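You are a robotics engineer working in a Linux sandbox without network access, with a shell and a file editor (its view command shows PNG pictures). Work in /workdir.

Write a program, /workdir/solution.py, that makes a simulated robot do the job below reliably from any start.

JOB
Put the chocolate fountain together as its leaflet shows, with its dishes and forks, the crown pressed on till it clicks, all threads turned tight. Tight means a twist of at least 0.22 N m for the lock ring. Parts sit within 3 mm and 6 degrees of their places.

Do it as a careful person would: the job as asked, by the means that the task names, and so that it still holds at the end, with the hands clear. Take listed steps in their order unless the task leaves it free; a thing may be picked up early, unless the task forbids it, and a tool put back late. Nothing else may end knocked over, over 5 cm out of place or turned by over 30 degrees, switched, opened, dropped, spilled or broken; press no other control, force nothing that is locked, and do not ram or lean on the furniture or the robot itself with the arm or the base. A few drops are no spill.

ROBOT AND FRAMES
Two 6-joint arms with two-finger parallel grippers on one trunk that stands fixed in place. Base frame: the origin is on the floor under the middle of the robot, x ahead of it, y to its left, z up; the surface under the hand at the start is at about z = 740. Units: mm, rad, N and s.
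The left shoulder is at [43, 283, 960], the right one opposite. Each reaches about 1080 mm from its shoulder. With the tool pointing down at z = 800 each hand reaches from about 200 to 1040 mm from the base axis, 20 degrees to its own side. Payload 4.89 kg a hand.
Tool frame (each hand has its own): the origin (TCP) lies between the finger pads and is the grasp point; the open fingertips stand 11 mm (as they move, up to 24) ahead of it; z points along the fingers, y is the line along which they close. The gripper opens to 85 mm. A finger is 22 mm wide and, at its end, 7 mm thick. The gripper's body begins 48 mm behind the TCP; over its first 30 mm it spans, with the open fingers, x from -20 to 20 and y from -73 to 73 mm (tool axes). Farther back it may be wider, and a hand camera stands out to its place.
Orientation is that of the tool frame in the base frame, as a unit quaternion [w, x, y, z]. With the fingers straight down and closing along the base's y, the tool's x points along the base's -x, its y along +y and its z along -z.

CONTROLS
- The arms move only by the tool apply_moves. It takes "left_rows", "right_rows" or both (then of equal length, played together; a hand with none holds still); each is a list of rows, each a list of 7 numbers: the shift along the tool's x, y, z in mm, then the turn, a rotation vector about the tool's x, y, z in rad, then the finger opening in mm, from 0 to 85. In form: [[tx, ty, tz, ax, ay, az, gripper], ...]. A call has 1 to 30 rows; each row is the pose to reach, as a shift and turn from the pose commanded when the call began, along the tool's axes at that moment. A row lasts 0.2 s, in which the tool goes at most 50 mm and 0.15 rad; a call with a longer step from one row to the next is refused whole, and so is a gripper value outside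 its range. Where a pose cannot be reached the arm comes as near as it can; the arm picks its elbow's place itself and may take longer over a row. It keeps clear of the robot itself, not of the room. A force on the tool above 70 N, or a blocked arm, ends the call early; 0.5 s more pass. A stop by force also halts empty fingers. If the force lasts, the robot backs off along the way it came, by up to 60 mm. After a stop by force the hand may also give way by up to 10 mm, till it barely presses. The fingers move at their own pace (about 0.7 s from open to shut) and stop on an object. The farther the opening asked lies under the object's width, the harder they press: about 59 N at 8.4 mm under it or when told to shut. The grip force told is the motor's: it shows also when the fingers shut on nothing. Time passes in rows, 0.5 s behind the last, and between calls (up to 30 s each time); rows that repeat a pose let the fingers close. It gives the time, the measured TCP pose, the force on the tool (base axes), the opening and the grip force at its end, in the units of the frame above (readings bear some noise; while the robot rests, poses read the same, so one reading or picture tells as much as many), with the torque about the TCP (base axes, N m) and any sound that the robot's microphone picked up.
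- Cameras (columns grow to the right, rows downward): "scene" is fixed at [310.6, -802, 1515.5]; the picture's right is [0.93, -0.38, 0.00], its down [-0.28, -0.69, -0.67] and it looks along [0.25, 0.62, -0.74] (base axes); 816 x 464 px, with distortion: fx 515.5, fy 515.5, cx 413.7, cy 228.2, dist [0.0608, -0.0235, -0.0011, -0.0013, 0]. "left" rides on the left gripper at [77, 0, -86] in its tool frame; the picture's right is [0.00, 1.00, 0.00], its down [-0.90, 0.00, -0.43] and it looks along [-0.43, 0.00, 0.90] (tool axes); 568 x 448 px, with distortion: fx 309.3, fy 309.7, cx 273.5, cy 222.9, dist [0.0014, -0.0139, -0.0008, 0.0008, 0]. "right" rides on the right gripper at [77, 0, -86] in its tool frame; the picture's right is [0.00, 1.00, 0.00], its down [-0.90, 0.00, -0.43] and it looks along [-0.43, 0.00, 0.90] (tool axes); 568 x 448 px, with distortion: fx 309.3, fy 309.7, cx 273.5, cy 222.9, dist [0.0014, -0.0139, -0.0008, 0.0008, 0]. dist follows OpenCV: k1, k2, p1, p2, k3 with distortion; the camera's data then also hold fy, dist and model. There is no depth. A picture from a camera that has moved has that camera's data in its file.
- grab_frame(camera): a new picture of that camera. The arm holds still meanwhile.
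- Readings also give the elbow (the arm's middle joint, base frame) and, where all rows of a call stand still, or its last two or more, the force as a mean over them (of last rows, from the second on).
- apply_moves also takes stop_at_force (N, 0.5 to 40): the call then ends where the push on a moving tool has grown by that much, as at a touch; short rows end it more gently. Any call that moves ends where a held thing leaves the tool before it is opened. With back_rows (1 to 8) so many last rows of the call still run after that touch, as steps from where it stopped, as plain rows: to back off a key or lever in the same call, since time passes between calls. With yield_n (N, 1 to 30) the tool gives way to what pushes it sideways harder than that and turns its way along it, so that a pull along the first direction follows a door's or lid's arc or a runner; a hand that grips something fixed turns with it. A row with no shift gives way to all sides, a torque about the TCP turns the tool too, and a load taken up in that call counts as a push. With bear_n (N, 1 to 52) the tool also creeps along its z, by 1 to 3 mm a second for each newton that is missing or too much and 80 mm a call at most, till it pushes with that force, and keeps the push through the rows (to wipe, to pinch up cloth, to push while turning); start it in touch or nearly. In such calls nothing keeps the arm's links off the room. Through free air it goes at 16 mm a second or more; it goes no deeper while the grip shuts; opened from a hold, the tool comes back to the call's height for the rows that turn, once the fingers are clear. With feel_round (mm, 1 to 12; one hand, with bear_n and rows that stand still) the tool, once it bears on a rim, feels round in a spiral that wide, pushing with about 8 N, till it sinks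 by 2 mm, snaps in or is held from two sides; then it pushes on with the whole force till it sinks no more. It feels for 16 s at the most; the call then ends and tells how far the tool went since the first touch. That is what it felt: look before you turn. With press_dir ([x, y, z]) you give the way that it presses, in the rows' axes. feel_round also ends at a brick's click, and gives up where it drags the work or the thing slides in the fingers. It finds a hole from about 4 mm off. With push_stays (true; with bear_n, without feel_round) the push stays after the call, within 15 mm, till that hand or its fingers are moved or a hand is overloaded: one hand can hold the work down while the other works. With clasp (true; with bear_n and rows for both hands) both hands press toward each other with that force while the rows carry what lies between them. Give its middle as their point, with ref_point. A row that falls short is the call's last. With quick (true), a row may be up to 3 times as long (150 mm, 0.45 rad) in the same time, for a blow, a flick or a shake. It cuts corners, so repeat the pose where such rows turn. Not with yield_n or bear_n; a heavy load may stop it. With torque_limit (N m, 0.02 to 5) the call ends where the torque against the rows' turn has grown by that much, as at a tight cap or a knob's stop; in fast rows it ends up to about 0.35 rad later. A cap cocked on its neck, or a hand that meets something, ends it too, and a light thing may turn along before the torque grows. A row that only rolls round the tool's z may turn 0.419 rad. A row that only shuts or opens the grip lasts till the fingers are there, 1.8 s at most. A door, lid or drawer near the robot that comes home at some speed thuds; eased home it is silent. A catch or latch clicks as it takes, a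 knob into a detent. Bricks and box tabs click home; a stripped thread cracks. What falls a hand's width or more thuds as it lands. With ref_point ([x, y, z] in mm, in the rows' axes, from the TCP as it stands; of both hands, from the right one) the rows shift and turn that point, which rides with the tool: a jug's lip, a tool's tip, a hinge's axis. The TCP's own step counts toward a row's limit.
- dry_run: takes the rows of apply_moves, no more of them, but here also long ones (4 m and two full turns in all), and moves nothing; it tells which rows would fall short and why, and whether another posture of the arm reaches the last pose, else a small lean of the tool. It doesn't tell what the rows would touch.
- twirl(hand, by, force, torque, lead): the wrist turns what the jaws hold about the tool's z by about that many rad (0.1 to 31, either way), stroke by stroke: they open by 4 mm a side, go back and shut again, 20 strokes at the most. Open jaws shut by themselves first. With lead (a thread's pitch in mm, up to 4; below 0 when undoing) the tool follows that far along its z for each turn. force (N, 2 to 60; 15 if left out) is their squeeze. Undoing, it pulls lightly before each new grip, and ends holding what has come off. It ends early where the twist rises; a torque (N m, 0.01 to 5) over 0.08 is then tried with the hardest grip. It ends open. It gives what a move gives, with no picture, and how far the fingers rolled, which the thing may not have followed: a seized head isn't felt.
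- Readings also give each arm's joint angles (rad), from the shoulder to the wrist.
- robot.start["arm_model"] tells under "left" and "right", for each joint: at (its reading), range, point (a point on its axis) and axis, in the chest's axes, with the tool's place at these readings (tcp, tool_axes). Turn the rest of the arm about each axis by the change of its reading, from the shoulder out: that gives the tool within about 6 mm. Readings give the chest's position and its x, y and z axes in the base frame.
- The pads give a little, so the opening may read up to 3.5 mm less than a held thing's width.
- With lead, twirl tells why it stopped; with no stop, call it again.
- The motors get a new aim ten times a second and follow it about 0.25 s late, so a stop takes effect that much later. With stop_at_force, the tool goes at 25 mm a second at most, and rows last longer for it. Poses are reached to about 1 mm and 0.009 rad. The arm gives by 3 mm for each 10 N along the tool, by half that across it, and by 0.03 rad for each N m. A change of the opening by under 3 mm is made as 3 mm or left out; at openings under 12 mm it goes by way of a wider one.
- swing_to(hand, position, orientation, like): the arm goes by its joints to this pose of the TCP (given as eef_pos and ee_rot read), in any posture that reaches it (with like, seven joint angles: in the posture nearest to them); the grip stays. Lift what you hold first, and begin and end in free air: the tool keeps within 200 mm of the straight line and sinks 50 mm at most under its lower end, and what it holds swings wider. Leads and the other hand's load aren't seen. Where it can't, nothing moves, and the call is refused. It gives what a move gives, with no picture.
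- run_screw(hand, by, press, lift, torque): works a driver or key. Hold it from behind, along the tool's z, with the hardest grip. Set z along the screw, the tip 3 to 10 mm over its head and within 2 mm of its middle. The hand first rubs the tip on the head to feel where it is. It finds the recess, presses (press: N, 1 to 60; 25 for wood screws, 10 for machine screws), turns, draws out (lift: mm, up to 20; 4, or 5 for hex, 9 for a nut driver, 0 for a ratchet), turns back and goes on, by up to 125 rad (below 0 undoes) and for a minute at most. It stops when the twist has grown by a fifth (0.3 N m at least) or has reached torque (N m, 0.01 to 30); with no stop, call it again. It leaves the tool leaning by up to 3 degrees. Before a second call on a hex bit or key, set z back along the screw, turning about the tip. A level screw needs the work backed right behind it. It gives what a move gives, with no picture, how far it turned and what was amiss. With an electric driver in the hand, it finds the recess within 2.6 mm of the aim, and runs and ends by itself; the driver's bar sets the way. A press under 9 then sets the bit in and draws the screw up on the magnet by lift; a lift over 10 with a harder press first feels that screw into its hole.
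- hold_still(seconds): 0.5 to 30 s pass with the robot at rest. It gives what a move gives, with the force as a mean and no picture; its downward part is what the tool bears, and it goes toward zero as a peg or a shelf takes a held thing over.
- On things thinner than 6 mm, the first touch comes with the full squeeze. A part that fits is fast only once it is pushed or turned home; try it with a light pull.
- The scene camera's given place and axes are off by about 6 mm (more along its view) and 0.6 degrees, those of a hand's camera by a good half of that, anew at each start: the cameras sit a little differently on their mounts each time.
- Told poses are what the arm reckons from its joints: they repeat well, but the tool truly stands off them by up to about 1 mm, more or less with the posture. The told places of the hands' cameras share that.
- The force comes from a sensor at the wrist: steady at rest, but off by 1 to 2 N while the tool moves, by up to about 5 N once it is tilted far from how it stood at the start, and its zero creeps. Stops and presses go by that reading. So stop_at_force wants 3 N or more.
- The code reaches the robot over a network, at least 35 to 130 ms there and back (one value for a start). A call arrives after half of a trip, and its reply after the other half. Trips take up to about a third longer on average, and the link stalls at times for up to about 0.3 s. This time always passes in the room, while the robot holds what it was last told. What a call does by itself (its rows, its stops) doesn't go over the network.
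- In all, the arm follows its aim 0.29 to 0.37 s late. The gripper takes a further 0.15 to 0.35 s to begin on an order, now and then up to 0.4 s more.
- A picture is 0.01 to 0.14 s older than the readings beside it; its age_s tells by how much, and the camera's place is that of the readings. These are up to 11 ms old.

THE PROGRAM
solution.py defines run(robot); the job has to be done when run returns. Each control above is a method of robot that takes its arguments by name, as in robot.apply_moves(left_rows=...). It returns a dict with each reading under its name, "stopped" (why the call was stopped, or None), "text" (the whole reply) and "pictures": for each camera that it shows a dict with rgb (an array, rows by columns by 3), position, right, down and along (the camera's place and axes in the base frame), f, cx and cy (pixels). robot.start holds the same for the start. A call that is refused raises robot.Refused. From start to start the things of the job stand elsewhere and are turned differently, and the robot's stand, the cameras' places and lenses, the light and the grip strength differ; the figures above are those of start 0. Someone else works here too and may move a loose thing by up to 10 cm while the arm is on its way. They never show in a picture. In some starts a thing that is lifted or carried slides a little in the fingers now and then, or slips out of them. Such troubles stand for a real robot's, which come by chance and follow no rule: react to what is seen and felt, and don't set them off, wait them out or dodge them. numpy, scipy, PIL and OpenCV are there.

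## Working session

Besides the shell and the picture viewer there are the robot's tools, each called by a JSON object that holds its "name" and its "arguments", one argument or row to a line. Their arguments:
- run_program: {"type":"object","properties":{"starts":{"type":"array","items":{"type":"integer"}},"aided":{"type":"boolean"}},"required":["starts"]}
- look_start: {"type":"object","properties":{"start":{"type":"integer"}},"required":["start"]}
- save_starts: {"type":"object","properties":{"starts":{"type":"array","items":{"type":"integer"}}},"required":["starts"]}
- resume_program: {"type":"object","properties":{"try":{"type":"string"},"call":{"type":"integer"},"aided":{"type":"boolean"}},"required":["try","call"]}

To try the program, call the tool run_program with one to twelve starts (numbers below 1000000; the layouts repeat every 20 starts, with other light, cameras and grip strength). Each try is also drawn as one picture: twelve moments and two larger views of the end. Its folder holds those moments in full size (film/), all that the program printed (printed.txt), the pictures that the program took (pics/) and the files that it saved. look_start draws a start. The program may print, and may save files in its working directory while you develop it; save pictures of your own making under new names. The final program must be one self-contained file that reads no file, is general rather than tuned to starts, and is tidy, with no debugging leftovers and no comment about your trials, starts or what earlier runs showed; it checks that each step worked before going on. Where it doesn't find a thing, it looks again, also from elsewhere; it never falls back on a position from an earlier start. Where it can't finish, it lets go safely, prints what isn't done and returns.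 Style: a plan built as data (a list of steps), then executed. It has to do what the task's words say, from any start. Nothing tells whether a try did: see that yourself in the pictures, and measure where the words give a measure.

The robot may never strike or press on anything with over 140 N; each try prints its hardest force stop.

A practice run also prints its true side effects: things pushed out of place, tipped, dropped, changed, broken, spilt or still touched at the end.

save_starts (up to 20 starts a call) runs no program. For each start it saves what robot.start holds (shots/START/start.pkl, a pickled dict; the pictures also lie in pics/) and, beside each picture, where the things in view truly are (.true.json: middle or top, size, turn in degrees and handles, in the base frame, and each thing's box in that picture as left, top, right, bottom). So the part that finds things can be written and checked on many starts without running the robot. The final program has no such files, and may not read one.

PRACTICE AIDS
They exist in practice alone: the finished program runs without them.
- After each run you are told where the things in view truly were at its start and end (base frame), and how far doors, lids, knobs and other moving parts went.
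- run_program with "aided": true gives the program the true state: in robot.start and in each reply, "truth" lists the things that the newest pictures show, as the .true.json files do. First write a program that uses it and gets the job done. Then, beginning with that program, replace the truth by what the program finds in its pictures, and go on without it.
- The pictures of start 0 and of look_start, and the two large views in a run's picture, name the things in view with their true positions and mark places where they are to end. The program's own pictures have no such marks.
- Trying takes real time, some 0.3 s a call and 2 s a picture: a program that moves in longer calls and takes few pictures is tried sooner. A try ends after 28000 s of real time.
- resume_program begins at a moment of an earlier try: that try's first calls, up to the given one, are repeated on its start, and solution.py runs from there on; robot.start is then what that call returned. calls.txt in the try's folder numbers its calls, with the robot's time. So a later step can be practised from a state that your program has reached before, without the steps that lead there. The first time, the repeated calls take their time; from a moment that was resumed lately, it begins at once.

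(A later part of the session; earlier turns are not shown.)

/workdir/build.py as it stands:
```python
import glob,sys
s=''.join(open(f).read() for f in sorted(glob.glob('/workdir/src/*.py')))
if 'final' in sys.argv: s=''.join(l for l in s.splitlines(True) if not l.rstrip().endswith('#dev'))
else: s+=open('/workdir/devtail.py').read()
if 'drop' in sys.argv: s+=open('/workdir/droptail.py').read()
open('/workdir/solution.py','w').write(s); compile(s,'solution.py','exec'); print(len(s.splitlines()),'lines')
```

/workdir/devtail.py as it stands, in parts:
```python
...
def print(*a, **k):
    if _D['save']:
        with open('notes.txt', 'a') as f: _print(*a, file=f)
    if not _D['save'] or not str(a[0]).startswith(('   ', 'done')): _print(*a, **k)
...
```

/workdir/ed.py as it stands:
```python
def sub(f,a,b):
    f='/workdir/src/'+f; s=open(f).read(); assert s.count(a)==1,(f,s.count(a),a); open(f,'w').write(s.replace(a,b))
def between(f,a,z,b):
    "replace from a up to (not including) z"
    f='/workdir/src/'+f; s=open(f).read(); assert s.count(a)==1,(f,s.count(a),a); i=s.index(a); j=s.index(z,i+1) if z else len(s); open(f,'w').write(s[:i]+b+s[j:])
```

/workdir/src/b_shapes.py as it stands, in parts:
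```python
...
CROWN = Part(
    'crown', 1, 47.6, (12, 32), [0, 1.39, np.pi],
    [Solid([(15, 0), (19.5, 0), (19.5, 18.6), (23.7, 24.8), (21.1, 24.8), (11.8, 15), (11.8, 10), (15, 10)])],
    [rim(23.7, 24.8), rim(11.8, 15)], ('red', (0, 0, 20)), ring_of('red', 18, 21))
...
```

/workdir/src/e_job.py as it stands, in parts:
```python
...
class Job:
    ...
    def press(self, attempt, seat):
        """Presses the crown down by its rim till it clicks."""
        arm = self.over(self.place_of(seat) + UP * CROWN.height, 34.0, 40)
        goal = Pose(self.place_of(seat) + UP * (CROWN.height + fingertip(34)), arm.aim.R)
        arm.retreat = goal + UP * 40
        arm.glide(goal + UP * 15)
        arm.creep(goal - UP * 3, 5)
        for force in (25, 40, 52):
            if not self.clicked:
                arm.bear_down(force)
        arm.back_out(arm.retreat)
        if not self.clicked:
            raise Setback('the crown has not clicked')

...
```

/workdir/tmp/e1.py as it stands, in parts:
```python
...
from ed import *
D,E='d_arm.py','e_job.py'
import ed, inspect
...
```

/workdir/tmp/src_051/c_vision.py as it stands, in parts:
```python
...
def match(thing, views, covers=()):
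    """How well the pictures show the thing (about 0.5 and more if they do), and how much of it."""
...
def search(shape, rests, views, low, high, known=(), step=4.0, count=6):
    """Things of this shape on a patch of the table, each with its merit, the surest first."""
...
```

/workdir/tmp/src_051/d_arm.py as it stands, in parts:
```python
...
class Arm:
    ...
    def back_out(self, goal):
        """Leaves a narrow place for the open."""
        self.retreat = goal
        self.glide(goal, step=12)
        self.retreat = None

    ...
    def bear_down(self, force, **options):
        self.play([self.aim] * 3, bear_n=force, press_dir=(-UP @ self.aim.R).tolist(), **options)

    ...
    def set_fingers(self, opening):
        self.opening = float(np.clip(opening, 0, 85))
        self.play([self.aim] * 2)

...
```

{"name": "run_program", "arguments": {
  "starts": [420,421,422,423,424,425,426,427,428,429,434,439],
  "aided": true
}}

```text
start 420: the program ran to its end; ended at 774 s after 266 calls; force stops 0; side effects: none; picture: runs/054_start420/film.png
truly, at the start (base frame, mm): fountain base middle [692.0, -38.0, 794.0], turned -91.0 degrees; dip dish middle [480.0, -485.0, 757.0], turned 146.0 degrees; dip dish middle [726.0, -498.0, 757.0], turned -70.0 degrees; steel basin middle [527.0, 193.0, 756.0], turned 168.0 degrees; plastic auger middle [839.0, -20.0, 797.0], turned -87.0 degrees; steel tower middle [925.0, 140.0, 806.0], turned -6.0 degrees; large tier middle [771.0, 222.0, 757.0], turned -125.0 degrees; medium tier middle [817.0, -230.0, 756.0], turned -99.0 degrees; small tier middle [794.0, -342.0, 755.0], turned -80.0 degrees; dipping fork middle [543.0, -260.0, 746.0], turned 162.0 degrees; dipping fork middle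 [618.0, -311.0, 746.0], turned -165.0 degrees; dipping fork middle [679.0, -242.0, 746.0], turned 180.0 degrees; dipping fork middle [721.0, -263.0, 746.0], turned -176.0 degrees; lock ring middle [414.0, -137.0, 747.0], turned -124.0 degrees; fountain crown middle [841.0, -463.0, 752.0], turned 30.0 degrees; candle cup middle [578.0, 333.0, 753.0], turned 0.0 degrees
truly, at the end (base frame, mm): fountain base middle [692.0, -38.0, 794.0], turned -91.0 degrees; dip dish middle [626.0, 48.0, 773.0], turned 130.0 degrees; dip dish middle [622.0, -118.0, 773.0], turned -25.0 degrees; steel basin middle [692.0, -37.0, 818.0], turned 150.0 degrees; plastic auger middle [692.0, -37.0, 891.0], turned -88.0 degrees; steel tower middle [692.0, -37.0, 885.0], turned -5.0 degrees; large tier middle [693.0, -37.0, 858.0], turned -125.0 degrees; medium tier middle [692.0, -37.0, 889.0], turned -114.0 degrees; small tier middle [692.0, -37.0, 918.0], turned -78.0 degrees; dipping fork middle [732.0, 56.0, 834.0], turned -35.0 degrees; dipping fork middle [727.0, -133.0, 834.0], turned 28.0 degrees; dipping fork middle [769.0, -134.0, 834.0], turned 18.0 degrees; lock ring middle [692.0, -38.0, 812.0], turned -139.0 degrees; fountain crown middle [692.0, -37.0, 953.0], turned 29.0 degrees
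  the lock ring is not where it was

start 421: the program ran to its end; ended at 841 s after 273 calls; force stops 0; side effects: none; picture: runs/054_start421/film.png
truly, at the start (base frame, mm): fountain base middle [614.0, -16.0, 794.0], turned 170.0 degrees; dip dish middle [525.0, -447.0, 757.0], turned 37.0 degrees; dip dish middle [707.0, -503.0, 757.0], turned -37.0 degrees; steel basin middle [734.0, 208.0, 756.0], turned -84.0 degrees; plastic auger middle [902.0, 19.0, 797.0], turned -97.0 degrees; steel tower middle [809.0, -2.0, 806.0], turned 76.0 degrees; large tier middle [929.0, 214.0, 757.0], turned 120.0 degrees; medium tier middle [850.0, -212.0, 756.0], turned -99.0 degrees; small tier middle [1007.0, -446.0, 755.0], turned -85.0 degrees; dipping fork middle [588.0, -242.0, 746.0], turned 151.0 degrees; dipping fork middle [687.0, -262.0, 746.0], turned -174.0 degrees; dipping fork middle [725.0, -234.0, 746.0], turned -174.0 degrees; dipping fork middle [764.0, -259.0, 746.0], turned -173.0 degrees; lock ring middle [798.0, -469.0, 747.0], turned -113.0 degrees; fountain crown middle [683.0, -379.0, 752.0], turned 76.0 degrees; short red candle middle [696.0, 366.0, 771.0], turned -90.0 degrees
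truly, at the end (base frame, mm): fountain base middle [614.0, -16.0, 794.0], turned 170.0 degrees; dip dish middle [544.0, 66.0, 773.0], turned 7.0 degrees; dip dish middle [707.0, 37.0, 773.0], turned -7.0 degrees; steel basin middle [613.0, -15.0, 818.0], turned -78.0 degrees; plastic auger middle [614.0, -16.0, 891.0], turned -97.0 degrees; steel tower middle [614.0, -16.0, 885.0], turned 76.0 degrees; large tier middle [614.0, -15.0, 858.0], turned 120.0 degrees; medium tier middle [614.0, -15.0, 889.0], turned -84.0 degrees; small tier middle [614.0, -15.0, 918.0], turned -70.0 degrees; dipping fork middle [693.0, -111.0, 834.0], turned 30.0 degrees; dipping fork middle [507.0, -79.0, 834.0], turned -10.0 degrees; dipping fork middle [514.0, -36.0, 834.0], turned -56.0 degrees; dipping fork middle [700.0, -70.0, 834.0], turned 80.0 degrees; lock ring middle [614.0, -16.0, 812.0], turned -136.0 degrees; fountain crown middle [614.0, -16.0, 953.0], turned 76.0 degrees
  the basin is not where it was

start 422: the program ran to its end; ended at 857 s after 293 calls; force stops 0; side effects: none; picture: runs/054_start422/film.png
truly, at the start (base frame, mm): fountain base middle [662.0, -92.0, 794.0], turned -179.0 degrees; dip dish middle [418.0, -312.0, 757.0], turned 161.0 degrees; dip dish middle [617.0, -576.0, 757.0], turned 40.0 degrees; steel basin middle [654.0, 155.0, 756.0], turned -81.0 degrees; plastic auger middle [809.0, 143.0, 797.0], turned -118.0 degrees; steel tower middle [784.0, 64.0, 806.0], turned -78.0 degrees; large tier middle [954.0, 102.0, 757.0], turned -87.0 degrees; medium tier middle [802.0, -291.0, 756.0], turned -78.0 degrees; small tier middle [886.0, -513.0, 755.0], turned 174.0 degrees; dipping fork middle [494.0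, -280.0, 746.0], turned 170.0 degrees; dipping fork middle [571.0, -343.0, 746.0], turned -178.0 degrees; dipping fork middle [629.0, -284.0, 746.0], turned -171.0 degrees; dipping fork middle [683.0, -306.0, 746.0], turned 179.0 degrees; lock ring middle [710.0, -444.0, 747.0], turned 117.0 degrees; fountain crown middle [736.0, -570.0, 752.0], turned 22.0 degrees; candle cup middle [578.0, 283.0, 753.0], turned 0.0 degrees
truly, at the end (base frame, mm): fountain base middle [662.0, -92.0, 794.0], turned -179.0 degrees; dip dish middle [577.0, -25.0, 773.0], turned 135.0 degrees; dip dish middle [744.0, -22.0, 773.0], turned 104.0 degrees; steel basin middle [662.0, -91.0, 818.0], turned -55.0 degrees; plastic auger middle [662.0, -92.0, 891.0], turned -108.0 degrees; steel tower middle [662.0, -92.0, 885.0], turned -78.0 degrees; large tier middle [663.0, -92.0, 858.0], turned -87.0 degrees; medium tier middle [662.0, -92.0, 889.0], turned -78.0 degrees; small tier middle [662.0, -92.0, 918.0], turned 179.0 degrees; dipping fork middle [756.0, -128.0, 834.0], turned -101.0 degrees; dipping fork middle [757.0, -171.0, 834.0], turned 31.0 degrees; dipping fork middle [568.0, -131.0, 834.0], turned -22.0 degrees; dipping fork middle [569.0, -173.0, 834.0], turned -17.0 degrees; lock ring middle [662.0, -92.0, 812.0], turned 64.0 degrees; fountain crown middle [662.0, -92.0, 953.0], turned 22.0 degrees
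  the large tier is not where it was
  the fork does not go onto its seat

start 423: the program ran to its end; ended at 827 s after 269 calls; force stops 0; side effects: none; picture: runs/054_start423/film.png
truly, at the start (base frame, mm): fountain base middle [662.0, -27.0, 794.0], turned 2.0 degrees; dip dish middle [583.0, -481.0, 757.0], turned 47.0 degrees; dip dish middle [758.0, -403.0, 757.0], turned -176.0 degrees; steel basin middle [586.0, 196.0, 756.0], turned -66.0 degrees; plastic auger middle [891.0, 101.0, 797.0], turned -85.0 degrees; steel tower middle [857.0, -36.0, 806.0], turned -149.0 degrees; large tier middle [884.0, 229.0, 757.0], turned 171.0 degrees; medium tier middle [869.0, -181.0, 756.0], turned -90.0 degrees; small tier middle [855.0, -342.0, 755.0], turned -173.0 degrees; dipping fork middle [619.0, -285.0, 746.0], turned -180.0 degrees; dipping fork middle [684.0, -278.0, 746.0], turned -173.0 degrees; dipping fork middle [728.0, -252.0, 746.0], turned -178.0 degrees; dipping fork middle [777.0, -251.0, 746.0], turned 173.0 degrees; lock ring middle [501.0, -232.0, 747.0], turned 170.0 degrees; fountain crown middle [896.0, -452.0, 752.0], turned -154.0 degrees; candle cup middle [628.0, 333.0, 753.0], turned 0.0 degrees
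truly, at the end (base frame, mm): fountain base middle [662.0, -27.0, 794.0], turned 2.0 degrees; dip dish middle [747.0, -92.0, 773.0], turned 2.0 degrees; dip dish middle [581.0, -97.0, 773.0], turned -132.0 degrees; steel basin middle [661.0, -26.0, 818.0], turned -60.0 degrees; plastic auger middle [661.0, -27.0, 891.0], turned -85.0 degrees; steel tower middle [662.0, -27.0, 885.0], turned -149.0 degrees; large tier middle [663.0, -26.0, 858.0], turned 169.0 degrees; medium tier middle [662.0, -27.0, 889.0], turned -90.0 degrees; small tier middle [662.0, -27.0, 918.0], turned -173.0 degrees; dipping fork middle [565.0, 50.0, 834.0], turned -1.0 degrees; dipping fork middle [566.0, 8.0, 834.0], turned 36.0 degrees; dipping fork middle [755.0, 14.0, 834.0], turned 121.0 degrees; dipping fork middle [753.0, 57.0, 834.0], turned -54.0 degrees; lock ring middle [662.0, -27.0, 812.0], turned 133.0 degrees; fountain crown middle [662.0, -27.0, 953.0], turned -154.0 degrees

start 424: the program ran to its end; ended at 802 s after 263 calls; force stops 0; side effects: none; picture: runs/054_start424/film.png
truly, at the start (base frame, mm): fountain base middle [594.0, 63.0, 794.0], turned -177.0 degrees; dip dish middle [473.0, -414.0, 757.0], turned 176.0 degrees; dip dish middle [759.0, -300.0, 757.0], turned -96.0 degrees; steel basin middle [534.0, 308.0, 756.0], turned -5.0 degrees; plastic auger middle [802.0, 170.0, 797.0], turned -85.0 degrees; steel tower middle [880.0, 262.0, 806.0], turned -176.0 degrees; large tier middle [767.0, 319.0, 757.0], turned -107.0 degrees; medium tier middle [759.0, -188.0, 756.0], turned -76.0 degrees; small tier middle [608.0, -320.0, 755.0], turned -165.0 degrees; dipping fork middle [523.0, -127.0, 746.0], turned 173.0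 degrees; dipping fork middle [574.0, -177.0, 746.0], turned 172.0 degrees; dipping fork middle [629.0, -177.0, 746.0], turned 175.0 degrees; dipping fork middle [673.0, -184.0, 746.0], turned -178.0 degrees; lock ring middle [805.0, -376.0, 747.0], turned -1.0 degrees; fountain crown middle [951.0, -291.0, 752.0], turned -168.0 degrees; short red candle middle [596.0, 466.0, 771.0], turned -90.0 degrees
truly, at the end (base frame, mm): fountain base middle [594.0, 63.0, 794.0], turned -177.0 degrees; dip dish middle [507.0, 127.0, 773.0], turned 161.0 degrees; steel basin middle [593.0, 62.0, 818.0], turned 7.0 degrees; steel tower middle [594.0, 63.0, 885.0], turned -175.0 degrees; large tier middle [594.0, 63.0, 858.0], turned -106.0 degrees; medium tier middle [594.0, 63.0, 889.0], turned -76.0 degrees; small tier middle [594.0, 63.0, 918.0], turned -149.0 degrees; dipping fork middle [690.0, 30.0, 834.0], turned -114.0 degrees; dipping fork middle [691.0, -12.0, 834.0], turned 36.0 degrees; dipping fork middle [501.0, 21.0, 834.0], turned -22.0 degrees; dipping fork middle [504.0, -21.0, 834.0], turned 0.0 degrees; lock ring middle [594.0, 63.0, 812.0], turned 17.0 degrees; fountain crown middle [594.0, 63.0, 953.0], turned 179.0 degrees

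start 425: the program ran to its end; ended at 833 s after 274 calls; force stops 0; side effects: none; picture: runs/054_start425/film.png
truly, at the start (base frame, mm): fountain base middle [538.0, 107.0, 794.0], turned -3.0 degrees; dip dish middle [378.0, -95.0, 757.0], turned -126.0 degrees; dip dish middle [740.0, -406.0, 757.0], turned 141.0 degrees; steel basin middle [732.0, 342.0, 756.0], turned -172.0 degrees; plastic auger middle [816.0, 166.0, 797.0], turned -69.0 degrees; steel tower middle [728.0, 92.0, 806.0], turned 65.0 degrees; large tier middle [959.0, 310.0, 757.0], turned -114.0 degrees; medium tier middle [812.0, -24.0, 756.0], turned -104.0 degrees; small tier middle [817.0, -152.0, 755.0], turned -129.0 degrees; dipping fork middle [485.0, -151.0, 746.0], turned 143.0 degrees; dipping fork middle [612.0, -185.0, 746.0], turned -162.0 degrees; dipping fork middle [681.0, -129.0, 746.0], turned -173.0 degrees; dipping fork middle [733.0, -173.0, 746.0], turned -176.0 degrees; lock ring middle [1008.0, -327.0, 747.0], turned -178.0 degrees; fountain crown middle [527.0, -364.0, 752.0], turned -138.0 degrees; candle cup middle [578.0, 433.0, 753.0], turned 0.0 degrees
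truly, at the end (base frame, mm): fountain base middle [538.0, 107.0, 794.0], turned -5.0 degrees; dip dish middle [448.0, 47.0, 773.0], turned -130.0 degrees; dip dish middle [614.0, 32.0, 773.0], turned 108.0 degrees; steel basin middle [537.0, 106.0, 818.0], turned -168.0 degrees; plastic auger middle [537.0, 107.0, 891.0], turned -69.0 degrees; steel tower middle [537.0, 107.0, 885.0], turned 64.0 degrees; large tier middle [538.0, 106.0, 858.0], turned -114.0 degrees; medium tier middle [538.0, 106.0, 889.0], turned -88.0 degrees; small tier middle [538.0, 107.0, 918.0], turned -115.0 degrees; dipping fork middle [635.0, 136.0, 834.0], turned 127.0 degrees; dipping fork middle [450.0, 194.0, 834.0], turned 46.0 degrees; dipping fork middle [638.0, 178.0, 834.0], turned 110.0 degrees; dipping fork middle [447.0, 152.0, 834.0], turned 62.0 degrees; lock ring middle [538.0, 107.0, 812.0], turned -153.0 degrees; fountain crown middle [537.0, 107.0, 954.0], turned -148.0 degrees
  the dish is not where it was

start 426: the program ran to its end; ended at 796 s after 269 calls; force stops 0; side effects: none; picture: runs/054_start426/film.png
truly, at the start (base frame, mm): fountain base middle [645.0, -91.0, 794.0], turned -91.0 degrees; dip dish middle [381.0, -376.0, 757.0], turned 56.0 degrees; dip dish middle [376.0, -199.0, 757.0], turned 176.0 degrees; steel basin middle [419.0, 62.0, 756.0], turned 63.0 degrees; plastic auger middle [813.0, 93.0, 797.0], turned -103.0 degrees; steel tower middle [742.0, 98.0, 806.0], turned 88.0 degrees; large tier middle [861.0, 209.0, 757.0], turned -101.0 degrees; medium tier middle [759.0, -378.0, 756.0], turned 27.0 degrees; small tier middle [877.0, -534.0, 755.0], turned -82.0 degrees; dipping fork middle [464.0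, -225.0, 746.0], turned -158.0 degrees; dipping fork middle [530.0, -345.0, 746.0], turned 172.0 degrees; dipping fork middle [603.0, -339.0, 746.0], turned -150.0 degrees; dipping fork middle [669.0, -300.0, 746.0], turned -175.0 degrees; lock ring middle [529.0, -569.0, 747.0], turned 94.0 degrees; fountain crown middle [662.0, -502.0, 752.0], turned 67.0 degrees; short red candle middle [596.0, 316.0, 771.0], turned -90.0 degrees
truly, at the end (base frame, mm): fountain base middle [645.0, -91.0, 794.0], turned -91.0 degrees; dip dish middle [574.0, -173.0, 773.0], turned 101.0 degrees; dip dish middle [579.0, -7.0, 773.0], turned 133.0 degrees; steel basin middle [645.0, -92.0, 818.0], turned 30.0 degrees; plastic auger middle [644.0, -91.0, 891.0], turned -103.0 degrees; steel tower middle [645.0, -91.0, 885.0], turned 89.0 degrees; large tier middle [645.0, -91.0, 858.0], turned -103.0 degrees; medium tier middle [645.0, -91.0, 889.0], turned 42.0 degrees; small tier middle [646.0, -91.0, 918.0], turned -83.0 degrees; dipping fork middle [727.0, 1.0, 834.0], turned -24.0 degrees; dipping fork middle [685.0, 2.0, 834.0], turned -25.0 degrees; dipping fork middle [680.0, -186.0, 834.0], turned 29.0 degrees; dipping fork middle [722.0, -187.0, 834.0], turned 18.0 degrees; lock ring middle [645.0, -91.0, 812.0], turned 93.0 degrees; fountain crown middle [645.0, -91.0, 953.0], turned 67.0 degrees
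  the dish slipped out of the fingers

start 427: the program ran to its end; ended at 785 s after 264 calls; force stops 0; side effects: none; picture: runs/054_start427/film.png
truly, at the start (base frame, mm): fountain base middle [723.0, -35.0, 794.0], turned -93.0 degrees; dip dish middle [692.0, -452.0, 757.0], turned -11.0 degrees; dip dish middle [543.0, -184.0, 757.0], turned 56.0 degrees; steel basin middle [638.0, 198.0, 756.0], turned 14.0 degrees; plastic auger middle [897.0, 105.0, 797.0], turned -64.0 degrees; steel tower middle [1078.0, 97.0, 806.0], turned -23.0 degrees; large tier middle [841.0, 217.0, 757.0], turned -71.0 degrees; medium tier middle [910.0, -456.0, 756.0], turned -69.0 degrees; small tier middle [874.0, -327.0, 755.0], turned -166.0 degrees; dipping fork middle [628.0, -255.0, 746.0], turned 180.0 degrees; dipping fork middle [673.0, -292.0, 746.0], turned -173.0 degrees; dipping fork middle [735.0, -281.0, 746.0], turned -176.0 degrees; dipping fork middle [791.0, -249.0, 746.0], turned 179.0 degrees; lock ring middle [795.0, -515.0, 747.0], turned 103.0 degrees; fountain crown middle [565.0, -439.0, 752.0], turned -58.0 degrees; candle cup middle [628.0, 333.0, 753.0], turned 0.0 degrees
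truly, at the end (base frame, mm): fountain base middle [723.0, -35.0, 794.0], turned -93.0 degrees; dip dish middle [659.0, 51.0, 773.0], turned -41.0 degrees; dip dish middle [652.0, -114.0, 773.0], turned 71.0 degrees; steel basin middle [723.0, -35.0, 818.0], turned -1.0 degrees; plastic auger middle [723.0, -35.0, 891.0], turned -64.0 degrees; steel tower middle [724.0, -35.0, 885.0], turned -23.0 degrees; large tier middle [724.0, -35.0, 858.0], turned -72.0 degrees; medium tier middle [724.0, -36.0, 889.0], turned -69.0 degrees; small tier middle [723.0, -35.0, 918.0], turned -165.0 degrees; dipping fork middle [799.0, -132.0, 834.0], turned 28.0 degrees; dipping fork middle [807.0, 55.0, 834.0], turned -24.0 degrees; dipping fork middle [766.0, 58.0, 834.0], turned -28.0 degrees; dipping fork middle [756.0, -131.0, 834.0], turned 28.0 degrees; lock ring middle [723.0, -35.0, 812.0], turned 95.0 degrees; fountain crown middle [724.0, -35.0, 953.0], turned -58.0 degrees

start 428: the program ran to its end; ended at 818 s after 270 calls; force stops 0; side effects: none; picture: runs/054_start428/film.png
truly, at the start (base frame, mm): fountain base middle [733.0, -80.0, 794.0], turned -90.0 degrees; dip dish middle [686.0, -442.0, 757.0], turned 59.0 degrees; dip dish middle [630.0, -564.0, 757.0], turned -98.0 degrees; steel basin middle [661.0, 156.0, 756.0], turned -73.0 degrees; plastic auger middle [823.0, 75.0, 797.0], turned -54.0 degrees; steel tower middle [890.0, -72.0, 806.0], turned 176.0 degrees; large tier middle [957.0, 169.0, 757.0], turned 10.0 degrees; medium tier middle [874.0, -279.0, 756.0], turned -86.0 degrees; small tier middle [807.0, -438.0, 755.0], turned -99.0 degrees; dipping fork middle [595.0, -309.0, 746.0], turned -172.0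 degrees; dipping fork middle [650.0, -286.0, 746.0], turned -178.0 degrees; dipping fork middle [697.0, -282.0, 746.0], turned -170.0 degrees; dipping fork middle [765.0, -298.0, 746.0], turned 156.0 degrees; lock ring middle [527.0, -285.0, 747.0], turned -9.0 degrees; fountain crown middle [903.0, -539.0, 752.0], turned 157.0 degrees; candle cup middle [628.0, 283.0, 753.0], turned 0.0 degrees
truly, at the end (base frame, mm): fountain base middle [733.0, -80.0, 794.0], turned -90.0 degrees; dip dish middle [664.0, -163.0, 773.0], turned 104.0 degrees; dip dish middle [664.0, 3.0, 773.0], turned -98.0 degrees; steel basin middle [732.0, -80.0, 818.0], turned -105.0 degrees; plastic auger middle [732.0, -80.0, 891.0], turned -55.0 degrees; steel tower middle [733.0, -80.0, 885.0], turned 161.0 degrees; large tier middle [734.0, -80.0, 858.0], turned 10.0 degrees; medium tier middle [734.0, -79.0, 889.0], turned -86.0 degrees; small tier middle [733.0, -80.0, 918.0], turned -99.0 degrees; dipping fork middle [812.0, 14.0, 834.0], turned -23.0 degrees; dipping fork middle [770.0, 14.0, 834.0], turned -29.0 degrees; dipping fork middle [812.0, -174.0, 834.0], turned 23.0 degrees; dipping fork middle [770.0, -174.0, 834.0], turned 34.0 degrees; lock ring middle [733.0, -80.0, 812.0], turned -21.0 degrees; fountain crown middle [733.0, -80.0, 953.0], turned 157.0 degrees
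  the fork is not where it was

start 429: the program ran to its end; ended at 761 s after 261 calls; force stops 0; side effects: none; picture: runs/054_start429/film.png
truly, at the start (base frame, mm): fountain base middle [546.0, -140.0, 794.0], turned -86.0 degrees; dip dish middle [510.0, -556.0, 757.0], turned 120.0 degrees; dip dish middle [767.0, -589.0, 757.0], turned -46.0 degrees; steel basin middle [413.0, 99.0, 756.0], turned 170.0 degrees; plastic auger middle [731.0, -128.0, 797.0], turned -117.0 degrees; steel tower middle [669.0, 72.0, 806.0], turned 19.0 degrees; large tier middle [784.0, 131.0, 757.0], turned -106.0 degrees; medium tier middle [707.0, -339.0, 756.0], turned -92.0 degrees; small tier middle [724.0, -448.0, 755.0], turned -80.0 degrees; dipping fork middle [388.0, -353.0, 746.0], turned 158.0 degrees; dipping fork middle [494.0, -372.0, 746.0], turned -161.0 degrees; dipping fork middle [578.0, -354.0, 746.0], turned 172.0 degrees; dipping fork middle [634.0, -359.0, 746.0], turned -178.0 degrees; lock ring middle [615.0, -488.0, 747.0], turned 34.0 degrees; fountain crown middle [638.0, -609.0, 752.0], turned 58.0 degrees; short red candle middle [546.0, 266.0, 771.0], turned -90.0 degrees
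truly, at the end (base frame, mm): fountain base middle [546.0, -140.0, 794.0], turned -86.0 degrees; dip dish middle [473.0, -61.0, 773.0], turned 120.0 degrees; dip dish middle [484.0, -227.0, 773.0], turned 29.0 degrees; steel basin middle [547.0, -140.0, 818.0], turned -158.0 degrees; plastic auger middle [546.0, -140.0, 891.0], turned -118.0 degrees; steel tower middle [546.0, -140.0, 885.0], turned 19.0 degrees; large tier middle [546.0, -140.0, 858.0], turned -121.0 degrees; medium tier middle [547.0, -140.0, 889.0], turned -107.0 degrees; small tier middle [547.0, -140.0, 918.0], turned -81.0 degrees; dipping fork middle [590.0, -232.0, 834.0], turned 37.0 degrees; dipping fork middle [578.0, -43.0, 834.0], turned -27.0 degrees; dipping fork middle [632.0, -229.0, 834.0], turned 36.0 degrees; dipping fork middle [621.0, -41.0, 834.0], turned -29.0 degrees; fountain crown middle [546.0, -140.0, 953.0], turned 58.0 degrees

start 434: the program ran to its end; ended at 833 s after 280 calls; force stops 0; side effects: none; picture: runs/054_start434/film.png
truly, at the start (base frame, mm): fountain base middle [651.0, 13.0, 794.0], turned -98.0 degrees; dip dish middle [804.0, -302.0, 757.0], turned -73.0 degrees; dip dish middle [586.0, -454.0, 757.0], turned -30.0 degrees; steel basin middle [601.0, 248.0, 756.0], turned -89.0 degrees; plastic auger middle [758.0, 231.0, 797.0], turned -52.0 degrees; steel tower middle [839.0, 211.0, 806.0], turned 39.0 degrees; large tier middle [866.0, 318.0, 757.0], turned -90.0 degrees; medium tier middle [402.0, -171.0, 756.0], turned 22.0 degrees; small tier middle [810.0, -186.0, 755.0], turned -16.0 degrees; dipping fork middle [524.0, -207.0, 746.0], turned 154.0 degrees; dipping fork middle [621.0, -215.0, 746.0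], turned 167.0 degrees; dipping fork middle [679.0, -221.0, 746.0], turned 178.0 degrees; dipping fork middle [728.0, -217.0, 746.0], turned 169.0 degrees; lock ring middle [773.0, -410.0, 747.0], turned -80.0 degrees; fountain crown middle [908.0, -380.0, 752.0], turned -16.0 degrees; candle cup middle [578.0, 383.0, 753.0], turned 0.0 degrees
truly, at the end (base frame, mm): fountain base middle [570.0, 37.0, 794.0], turned -97.0 degrees; dip dish middle [492.0, -37.0, 773.0], turned -43.0 degrees; dip dish middle [513.0, 127.0, 773.0], turned -75.0 degrees; steel basin middle [570.0, 37.0, 818.0], turned -90.0 degrees; plastic auger middle [571.0, 37.0, 891.0], turned -52.0 degrees; steel tower middle [570.0, 37.0, 885.0], turned 39.0 degrees; large tier middle [570.0, 37.0, 858.0], turned -90.0 degrees; medium tier middle [570.0, 37.0, 889.0], turned 52.0 degrees; small tier middle [570.0, 37.0, 918.0], turned -1.0 degrees; dipping fork middle [661.0, 120.0, 834.0], turned -45.0 degrees; dipping fork middle [596.0, -61.0, 834.0], turned 27.0 degrees; dipping fork middle [637.0, -67.0, 834.0], turned 18.0 degrees; lock ring middle [570.0, 37.0, 812.0], turned -107.0 degrees; fountain crown middle [570.0, 37.0, 953.0], turned -16.0 degrees
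  the fountain is not where it was

start 439: the program ran to its end; ended at 776 s after 259 calls; force stops 0; side effects: none; picture: runs/054_start439/film.png
truly, at the start (base frame, mm): fountain base middle [650.0, 30.0, 794.0], turned -89.0 degrees; dip dish middle [452.0, -112.0, 757.0], turned -6.0 degrees; dip dish middle [504.0, -441.0, 757.0], turned -130.0 degrees; steel basin middle [671.0, 250.0, 756.0], turned -84.0 degrees; plastic auger middle [855.0, 105.0, 797.0], turned -128.0 degrees; steel tower middle [814.0, -11.0, 806.0], turned -132.0 degrees; large tier middle [923.0, 250.0, 757.0], turned 100.0 degrees; medium tier middle [811.0, -154.0, 756.0], turned -90.0 degrees; small tier middle [937.0, -462.0, 755.0], turned -129.0 degrees; dipping fork middle [542.0, -218.0, 746.0], turned -154.0 degrees; dipping fork middle [618.0, -176.0, 746.0], turned 167.0 degrees; dipping fork middle [677.0, -174.0, 746.0], turned 173.0 degrees; dipping fork middle [728.0, -206.0, 746.0], turned -172.0 degrees; lock ring middle [669.0, -502.0, 747.0], turned 118.0 degrees; fountain crown middle [793.0, -273.0, 752.0], turned -44.0 degrees; short red candle middle [646.0, 416.0, 771.0], turned -90.0 degrees
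truly, at the end (base frame, mm): fountain base middle [650.0, 30.0, 794.0], turned -89.0 degrees; dip dish middle [583.0, -54.0, 773.0], turned 8.0 degrees; dip dish middle [580.0, 112.0, 773.0], turned -145.0 degrees; steel basin middle [649.0, 29.0, 818.0], turned -82.0 degrees; plastic auger middle [650.0, 29.0, 891.0], turned -128.0 degrees; steel tower middle [650.0, 30.0, 885.0], turned -133.0 degrees; large tier middle [650.0, 30.0, 858.0], turned 101.0 degrees; medium tier middle [650.0, 30.0, 889.0], turned -90.0 degrees; small tier middle [650.0, 30.0, 918.0], turned -113.0 degrees; dipping fork middle [728.0, 125.0, 834.0], turned -20.0 degrees; dipping fork middle [689.0, -64.0, 834.0], turned 30.0 degrees; dipping fork middle [730.0, -64.0, 834.0], turned 22.0 degrees; dipping fork middle [686.0, 125.0, 834.0], turned -24.0 degrees; lock ring middle [650.0, 30.0, 812.0], turned -160.0 degrees; fountain crown middle [650.0, 30.0, 953.0], turned -44.0 degrees
```

```bash
cd /workdir; grep -n "done: small tier" -A22 runs/054_start425/notes.txt | cut -c1-230; grep -n "^ *fountain" runs/054_start425/notes.txt | awk '{print $NF}' | tr '\n' ' '; echo; grep -n "does not go" -B19 runs/054_start422/notes.txt | grep -v down | cut -c1-200; python3 - <<'E'
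import glob,re,collections
D=collections.defaultdict(list)
for f in glob.glob('/workdir/runs/05[34]*/notes.txt'):
    s=f.split('start')[1][:3]
    for l in open(f):
        l=l.strip()
        m=re.match(r'(found|sight) ([a-z ]+?) ([0-9.]+) ',l)
        if m: D[m[1],m[2]].append((float(m[3]),s))
        m=re.match(r'check ([a-z ]+?) (\[[^\]]*\])',l)
        if m: D['check',m[1]].append((max(eval(m[2])),s))
        m=re.match(r'load (\[[^\]]*\])',l)
        if m: D['load',''].append((max(eval(m[1])),s))
        m=re.match(r'fountain ([0-9.]+)',l)
        if m: D['fountain',''].append((float(m[1]),s))
for k in sorted(D): print(k,len(D[k]),' '.join(f'{v:.2f}@{s}' for v,s in sorted(D[k])[:4]))
E
```

```text
152:done: small tier onto the tower
153-    choice 0.04 right [ 527.2 -364.3  752.4] [-0.3 -0.   0. ]
154-    sight crown 0.35 [-0.5  0.5  0. ] [(0.42, array([-0.5,  0.5,  0. ]))] | err [-0.2  0.2  0.4] tilt 0 0.0 #59
155-    sight crown 0.41 [ 0.2 -0.1  0. ] [(0.41, array([ 0.2, -0.1,  0. ]))] | err [-0.1  0.   0.4] tilt 0 0.0 #60
156-    grip 47.5 47.4 [ 0.3 -0.1  0.4]
157-    load [0.6, 0.58, 0.57, 0.54, 0.57] moved [ 0.2 -0.  -0.7] [ 0.  -0.2  0. ] | err [-0.4  0.1  0.7] tilt 0 0.2 #61
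158-    fountain 0.6 0.5 [-0.1 -0.2 -0. ] -0.1
159-    said t=604 [539.1 106.6 975.6] w 46.9 F [-0.7, 0.2, 1.3] ['stopped in row 7 (right hand): the force on the tool changed by as much as was asked; ']
160-    down [1.3 0.1 2.2]
161-    down [1.3 0.1 2.2]
162-    check crown [0.61, 0.61] [-1.3  0.5  3. ] 0.2 | err [-0.9  0.1  0.9] tilt 0 0.2 #62
163-done: crown onto the tower
164-    fountain 0.62 0.45 [ 0.1 -0.1  0. ] 0.1
165-    said t=618 [537.  106.7 990. ] w 34.3 F [-0.6, 0.0, 1.5] ['stopped in row 5 (right hand): the force on the tool changed by as much as was asked; ']
166-    said t=620 [537.  107.1 987.8] w 39.6 F [-2.8, -0.7, 20.4] ['heard: snap']
167-    said t=622 [ 537.8  106.3 1003.4] w 34.6 F [0.2, 0.2, 0.0] ['stopped in row 3 (right hand): the held thing left the tool; the commanded pose is now the measured one']
168-done: crown pressed till it clicks
169-    choice 0.34 right [ 611.4 -185.2  746.3] [-1.3 -0.8  0. ]
170-    sight fork 0.42 [-0.3  0.2 -0. ] [(0.42, array([-0.3,  0.2,  0. ]))] | err [-0.9 -0.   0.3] tilt 90 90.0 #64
171-    sight fork 0.4 [ 0.3 -0.2 -0. ] [(0.4, array([ 0.3, -0.2,  0. ]))] | err [-0.6 -0.2  0.3] tilt 90 90.0 #65
172-    grip 12.5 12.6 [-0.5  0.1  0.1]
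173-    load [0.58, 0.56, 0.49, 0.56, 0.43] moved [-0.2  0.1  0.7] [-0. -0.  0.] | err [-0.5  0.7 -0.2] tilt 0 0.1 #66
174-    fountain 0.54 0.18 [0.7 0.7 0. ] 0.1
-0.1 0.1 0.0 -0.0 0.3 -0.3 -2.2 -0.4 -0.1 0.4 0.0 -0.1 -0.1 0.1 0.1 0.4 -0.7 -0.0 0.1 
216-    fountain 0.55 0.34 [ 0.1 -0.2 -0. ] 0.0
217-    load [0.55, 0.53, 0.53, 0.44, 0.43] moved [ 0.2 -0.  -0.2] [ 0.  0. -0.] | err [ 0.3  0.  -0.3] tilt 3 0.4 #80
218-    fountain 0.54 0.37 [-0.3  0.2 -0. ] -0.0
219-    said t=756 [ 547.1 -122.2  936.7] w 12.4 F [-0.2, -0.8, -3.7] ['stopped in row 6 (right hand): the force on the tool changed by as much as was asked; ']
226-    load [0.51, 0.49, 0.4, 0.48, 0.48] moved [-0.3 -0.7 -0.2] [ 0.2  0.  -0.2] | err [ 0.4  0.  -0.2] tilt 3 0.5 #81
227-    fountain 0.54 0.37 [ 0.2  0.1 -0. ] 0.1
228-    said t=766 [ 546.  -122.5  936.4] w 12.4 F [-0.2, 0.2, -3.2] ['stopped in row 6 (right hand): the force on the tool changed by as much as was asked; ']
235:  the fork does not go onto its seat
('check', 'auger') 14 0.30@422 0.34@428 0.36@426 0.36@434
('check', 'basin') 28 0.45@427 0.47@419 0.47@424 0.48@414
('check', 'crown') 28 0.50@414 0.51@429 0.51@434 0.52@420
('check', 'dish') 56 0.46@421 0.47@429 0.48@424 0.48@425
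('check', 'fork') 112 0.35@423 0.37@414 0.37@434 0.38@419
('check', 'large tier') 28 0.52@419 0.54@420 0.54@426 0.55@423
('check', 'lock ring') 28 0.41@422 0.44@426 0.45@420 0.48@424
('check', 'medium tier') 28 0.41@429 0.41@434 0.42@421 0.42@424
('check', 'small tier') 28 0.31@421 0.33@422 0.33@427 0.33@429
('check', 'tower') 15 0.00@427 0.40@427 0.41@419 0.42@414
('found', 'auger') 14 0.20@427 0.23@425 0.23@426 0.23@428
('found', 'basin') 16 0.39@414 0.41@421 0.41@425 0.44@420
('found', 'crown') 14 0.37@424 0.39@414 0.40@420 0.40@422
('found', 'dish') 31 0.41@429 0.41@429 0.41@434 0.44@420
('found', 'fork') 59 0.28@419 0.29@414 0.30@439 0.31@420
('found', 'large tier') 15 0.30@414 0.30@434 0.34@422 0.34@429
('found', 'lock ring') 15 0.36@424 0.44@420 0.44@420 0.45@426
('found', 'medium tier') 14 0.38@414 0.39@434 0.40@427 0.40@429
('found', 'small tier') 14 0.30@421 0.33@419 0.35@422 0.35@428
('found', 'tower') 14 0.23@420 0.23@427 0.24@414 0.26@434
('fountain', '') 261 0.00@427 0.07@434 0.40@420 0.40@429
('load', '') 219 0.33@422 0.33@425 0.34@423 0.36@422
('sight', 'auger') 28 0.23@426 0.23@426 0.24@421 0.25@414
('sight', 'basin') 31 0.00@421 0.25@420 0.25@425 0.26@419
('sight', 'crown') 28 0.20@424 0.27@424 0.30@420 0.31@427
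('sight', 'dish') 61 0.01@425 0.35@427 0.37@420 0.38@425
('sight', 'fork') 117 0.02@428 0.30@429 0.31@422 0.33@422
('sight', 'large tier') 29 0.03@422 0.19@425 0.21@425 0.23@429
('sight', 'lock ring') 28 0.31@425 0.35@414 0.35@424 0.35@427
('sight', 'medium tier') 28 0.25@420 0.26@423 0.26@425 0.27@434
('sight', 'small tier') 28 0.25@422 0.26@424 0.26@429 0.27@420
('sight', 'tower') 28 0.19@427 0.24@423 0.24@427 0.25@423
```

```bash
cd /workdir && grep -n "done: auger" -A24 runs/054_start427/notes.txt | cut -c1-250; grep -h "snap" runs/054*/notes.txt | cut -c1-160; head -30 runs/054_start427/notes.txt | cut -c1-200
```

```text
100:done: auger onto the drive pin
101-    choice 3.62 left [1076.9   96.9  805.9] [-0.8  1.1 -0. ]
102-    sight tower 0.19 [ 1.9 -1.3  0. ] [(0.18, array([ 2.1, -1.4,  0. ]))] | err [ 0.8 -1.4 -0.1] tilt 0 0.0 #40
103-    sight tower 0.24 [-0.5  0.9  0. ] [(0.24, array([-0.4,  0.9,  0. ]))] | err [ 0.4 -0.5 -0.1] tilt 0 0.0 #41
104-    grip 29.6 29.7 [ 0.2 -1.2 -0.2]
105-    load [0.4, 0.38, 0.36, 0.31, 0.28] moved [-0.2  0.6 -0.1] [-0.  -0.2  0. ] | err [ 0.7  0.1 -0.4] tilt 0 0.1 #42
106-    fountain 0.0 0.0 [0. 0. 0.] 0.0
107-    said t=420 [719.8 -31.1 943.9] w 29.2 F [2.4, -0.7, 0.0] ['stopped in row 7 (left hand): the force on the tool changed by as much as was asked; ']
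108-    down [ 1.2 -0.4  0.1]
109-    down [ 1.2 -0.4  0.1]
110-    check tower [0.0, 0.0] [ 1.2 -0.4  0.1] 0.3 | err [ 0.6 -0.1 -0.1] tilt 0 0.3 #43
111-    check tower [0.4, 0.4] [ 0.3 -0.1  0.1] 0.1 | err [-0.1  0.1 -0.1] tilt 0 0.1 #45
112-done: tower over the auger
113-    choice 1.61 left [840.6 216.8 757. ] [ 0.   0.7 -0. ]
114-    sight large tier 0.37 [ 1.4  0.  -0. ] [(0.37, array([ 1.3,  0.1, -0. ]))] | err [ 1.  -0.1 -0. ] tilt 0 0.0 #46
115-    sight large tier 0.37 [-0.1  0.2 -0. ] [(0.37, array([-0.1,  0.2, -0. ]))] | err [ 0.9  0.1 -0. ] tilt 0 0.0 #47
116-    grip 46.4 47.4 [-0.8  0.2  0.1]
117-    load [0.6, 0.58, 0.57, 0.59, 0.58] moved [-0.1  0.5  0.1] [-0.1 -0.3  0.1] | err [0.7 0.7 0.9] tilt 0 0.1 #48
118-    fountain 0.7 0.24 [0.9 0.  0. ] -0.0
119-    said t=469 [716.9 -35.1 888.2] w 46.4 F [1.8, 0.1, 0.2] ['stopped in row 2 (left hand): the force on the tool changed by as much as was asked; ']
120-    down [0.1 0.2 0.1]
121-    down [0.1 0.2 0.1]
122-    check large tier [0.58, 0.58] [ 0.5 -0.5 -0.6] 0.5 | err [ 0.9 -0.4 -0.6] tilt 0 0.5 #49
123-done: large tier onto the tower
124-    choice 2.02 right [ 909.8 -454.5  756. ] [-0.3  0.7 -0. ]
    said t=588 [693.1 -37.9 989.7] w 34.4 F [-2.7, -0.9, 21.5] ['heard: snap']
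    said t=635 [613.6 -15.2 988.9] w 34.7 F [-1.9, -1.1, 23.0] ['heard: snap']
    said t=598 [661.8 -92.  988.3] w 35.2 F [-3.0, -1.5, 22.7] ['heard: snap']
    said t=629 [661.1 -26.2 988.7] w 33.3 F [-3.1, -0.8, 35.6] ['heard: snap']
    said t=597 [594.   63.9 988.9] w 36.6 F [-2.6, -0.6, 20.6] ['heard: snap']
    said t=620 [537.  107.1 987.8] w 39.6 F [-2.8, -0.7, 20.4] ['heard: snap']
    said t=608 [644.2 -90.6 989.3] w 34.4 F [-3.0, -1.4, 20.9] ['heard: snap']
    said t=594 [723.3 -33.3 986.8] w 47.6 F [-1.1, -0.2, 34.0] ['heard: snap']
    said t=600 [733.  -80.3 986.2] w 46.7 F [-4.0, -2.1, 34.7] ['heard: snap']
    said t=572 [ 546.7 -138.9  988.9] w 34.0 F [-4.7, -2.3, 38.4] ['heard: snap']
    said t=645 [570.3  36.4 987.7] w 42.0 F [-3.3, -2.2, 23.8] ['heard: snap']
    said t=582 [649.   29.7 988.9] w 34.8 F [-2.9, -1.4, 21.4] ['heard: snap']
    base [0.42, 0.09, 0.08, 0.01]
    leaflet 0.51 [ 942.6 -168.   740. ] True
    leaflet 0.34 [944.9 696.9 740. ] True
    leaflet 0.2 [1083.  -160.9  740. ] False
    leaflet 0.19 [ 942.6 -312.9  740. ] False
    leaflet 0.11 [1094.  840.  740.] False
    leaflet 0.1 [943.1 -12.8 740. ] False
    calibrated (0.6475801487153826, 6.476268919281831) [723.6 -34.7 740. ] [ 3.5 -0.3 -2.4]
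    leaflet 0.45 [ 945.3 -164.8  740. ] True
    leaflet 0.33 [947.9 702.5 740. ] True
    leaflet 0.21 [946.7 -39.2 740. ] False
    leaflet 0.2 [ 943.9 -297.1  740. ] False
    leaflet 0.1 [1091.   815.8  740. ] False
    leaflet 0.09 [1156.  -478.3  740. ] False
    calibrated (0.6451763995864398, 6.2301438580230855) [723.1 -33.4 740. ] [-0.   1.2  1.3]
    leaflet 0.51 [ 945.7 -164.   740. ] True
    leaflet 0.33 [947.9 702.5 740. ] True
    leaflet 0.26 [946.4 -37.4 740. ] False
    leaflet 0.23 [ 945.  -295.6  740. ] False
    leaflet 0.11 [1144.2 -472.8  740. ] False
    leaflet 0.1 [1091.   815.8  740. ] False
    found lock ring 0.53 [ 795.6 -513.5  746.7] 0.0 | err [ 0.6  1.5 -0.3] tilt 0 0.0
    found dish 0.51 [ 691.9 -450.3  757.5] 0.0 | err [-0.1  1.7  0.5] tilt 0 0.0
    found dish 0.46 [ 542.3 -183.1  757.5] 0.0 | err [-0.7  0.9  0.5] tilt 0 0.0
    found basin 0.46 [638.1 198.6 755.8] 0.0 | err [ 0.1  0.6 -0.2] tilt 0 0.0
    found large tier 0.41 [840.6 216.8 757. ] 0.0 | err [-0.4 -0.2  0. ] tilt 0 0.0
    found small tier 0.41 [ 873.6 -326.   755. ] 0.0 | err [-0.4  1.   0. ] tilt 0 0.0
    found crown 0.4 [ 565.5 -437.9  752.4] 0.0 | err [0.5 1.1 0.4] tilt 0 0.0
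    found medium tier 0.4 [ 909.8 -454.5  756. ] 0.0 | err [-0.2  1.5 -0. ] tilt 0 0.0
    found fork 0.39 [ 791.  -247.5  746.3] 1.57 | err [-0.   1.5  0.3] tilt 90 90.0
```

```bash
cd /workdir && grep -l "has not clicked" runs/*/printed.txt runs/*/notes.txt; grep -H "heard: snap" runs/*/notes.txt | python3 -c "
import sys,re
v=[]
for l in sys.stdin:
    m=re.search(r'\[([^\]]*)\] w ([0-9.]+) F (\[[^\]]*\])',l); v.append((eval(m[3])[2],float(m[2]),float(m[1].split()[2]),l.split('/')[1]))
v.sort(); print(len(v)); 
import collections
print(collections.Counter(int(x[0]//5*5) for x in v))
for x in v[-40:]: print(x)
"; grep -n "done: crown onto" -A7 runs/054_start42[789]/notes.txt | cut -c1-220
```

```text
runs/013_start200/printed.txt
78
Counter({20: 36, 35: 34, 30: 5, 5: 2, 40: 1})
(30.5, 38.4, 986.2, '020_start316')
(32.7, 47.3, 986.3, '018_start305')
(33.0, 48.2, 985.9, '023_start314')
(34.0, 47.6, 986.8, '054_start427')
(34.7, 46.7, 986.2, '054_start428')
(35.1, 47.7, 986.2, '018_start306')
(35.6, 33.3, 988.7, '054_start423')
(36.9, 33.9, 989.4, '024_start335')
(36.9, 34.0, 988.5, '017_start221')
(36.9, 34.8, 989.2, '018_start308')
(37.0, 33.6, 988.5, '035_start377')
(37.0, 39.6, 988.2, '018_start301')
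(37.5, 33.9, 988.6, '018_start304')
(37.6, 33.5, 989.1, '017_start227')
(37.6, 34.9, 989.0, '018_start307')
(37.8, 33.5, 989.3, '044_start384')
(37.8, 34.1, 989.8, '018_start309')
(37.8, 34.6, 989.1, '024_start336')
(37.8, 34.8, 988.8, '025_start302')
(37.9, 33.7, 988.5, '049_start327')
(38.0, 33.5, 989.0, '028_start353')
(38.2, 33.5, 989.8, '017_start214')
(38.2, 34.0, 988.7, '017_start213')
(38.3, 34.8, 988.5, '024_start331')
(38.4, 33.5, 989.5, '040_start384')
(38.4, 34.0, 988.9, '054_start429')
(38.4, 34.0, 989.2, '029_start353')
(38.7, 33.6, 989.2, '024_start332')
(38.7, 34.0, 989.0, '029_start351')
(38.9, 33.6, 989.3, '049_start326')
(38.9, 34.7, 988.9, '049_start329')
(39.0, 32.8, 989.6, '018_start300')
(39.0, 33.8, 989.0, '019_start315')
(39.0, 34.0, 988.9, '047_start321')
(39.1, 33.8, 988.9, '020_start315')
(39.2, 34.4, 988.6, '053_start414')
(39.5, 34.0, 988.4, '024_start338')
(39.7, 32.5, 988.9, '053_start419')
(39.9, 33.5, 989.1, '044_start353')
(40.3, 31.2, 989.1, '047_start325')
runs/054_start427/notes.txt:157:done: crown onto the tower
runs/054_start427/notes.txt-158-    fountain 0.61 0.47 [0.2 0.1 0. ] 0.0
runs/054_start427/notes.txt-159-    said t=590 [723.5 -33.2 990.8] w 34.0 F [0.8, -0.3, 2.1] ['stopped in row 5 (right hand): the force on the tool changed by as much as was asked; ']
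runs/054_start427/notes.txt-160-    said t=594 [723.3 -33.3 986.8] w 47.6 F [-1.1, -0.2, 34.0] ['heard: snap']
runs/054_start427/notes.txt-161-    said t=595 [ 722.6  -33.9 1005.8] w 34.0 F [0.3, -0.2, 0.6] ['stopped in row 4 (right hand): the held thing left the tool; the commanded pose is now the measured one']
runs/054_start427/notes.txt-162-done: crown pressed till it clicks
runs/054_start427/notes.txt-163-    choice 0.38 right [ 673.4 -291.2  746.3] [-1.5 -0.8  0. ]
runs/054_start427/notes.txt-164-    sight fork 0.35 [ 0.5  0.3 -0. ] [(0.35, array([0.5, 0.3, 0. ]))] | err [0.9 1.  0.3] tilt 90 90.0 #63
--
runs/054_start428/notes.txt:154:done: crown onto the tower
runs/054_start428/notes.txt-155-    fountain 0.64 0.54 [ 0.  -0.2  0. ] 0.0
runs/054_start428/notes.txt-156-    said t=596 [733.2 -80.3 990.4] w 33.6 F [-0.7, 0.1, 1.0] ['stopped in row 5 (right hand): the force on the tool changed by as much as was asked; ']
runs/054_start428/notes.txt-157-    said t=600 [733.  -80.3 986.2] w 46.7 F [-4.0, -2.1, 34.7] ['heard: snap']
runs/054_start428/notes.txt-158-    said t=601 [ 732.9  -80.  1000.3] w 32.5 F [-0.1, -0.1, 0.5] ['stopped in row 4 (right hand): the held thing left the tool; the commanded pose is now the measured one']
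runs/054_start428/notes.txt-159-done: crown pressed till it clicks
runs/054_start428/notes.txt-160-    choice 0.42 right [ 595.3 -308.7  746.3] [-1.5 -0.8  0. ]
runs/054_start428/notes.txt-161-    TRUTH elsewhere dipping fork [650.0, -286.0, 746.0] 90 believed [ 595.3 -308.7  746.3] pic 61 tool [ 600.4 -355.6  807.2]
--
runs/054_start429/notes.txt:154:done: crown onto the tower
runs/054_start429/notes.txt-155-    fountain 0.6 0.55 [-0.1 -0.1  0. ] 0.0
runs/054_start429/notes.txt-156-    said t=569 [ 546.2 -138.5  990.5] w 34.0 F [0.2, -0.6, 1.5] ['stopped in row 5 (right hand): the force on the tool changed by as much as was asked; ']
runs/054_start429/notes.txt-157-    said t=572 [ 546.7 -138.9  988.9] w 34.0 F [-4.7, -2.3, 38.4] ['heard: snap']
runs/054_start429/notes.txt-158-    said t=574 [ 545.7 -138.9 1009.4] w 34.5 F [0.4, -0.6, -0.4] ['stopped in row 4 (right hand): the held thing left the tool; the commanded pose is now the measured one']
runs/054_start429/notes.txt-159-done: crown pressed till it clicks
runs/054_start429/notes.txt-160-    choice 0.33 right [ 635.1 -358.5  746.3] [-1.6 -0.8  0. ]
runs/054_start429/notes.txt-161-    sight fork 0.36 [-0.  -0.1 -0. ] [(0.36, array([-0. , -0.1,  0. ]))] | err [1.1 0.4 0.3] tilt 90 90.0 #61
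```

```bash
cd /workdir && python3 - <<'E'
from ed import *
sub('e_job.py','''                arm.bear_down(force)
        arm.back_out(arm.retreat)
''','''                arm.bear_down(force)
        arm.set_fingers(CROWN.width + 12)
        arm.back_out(arm.retreat)
''')
E
python3 build.py
```

```text
1912 lines
```

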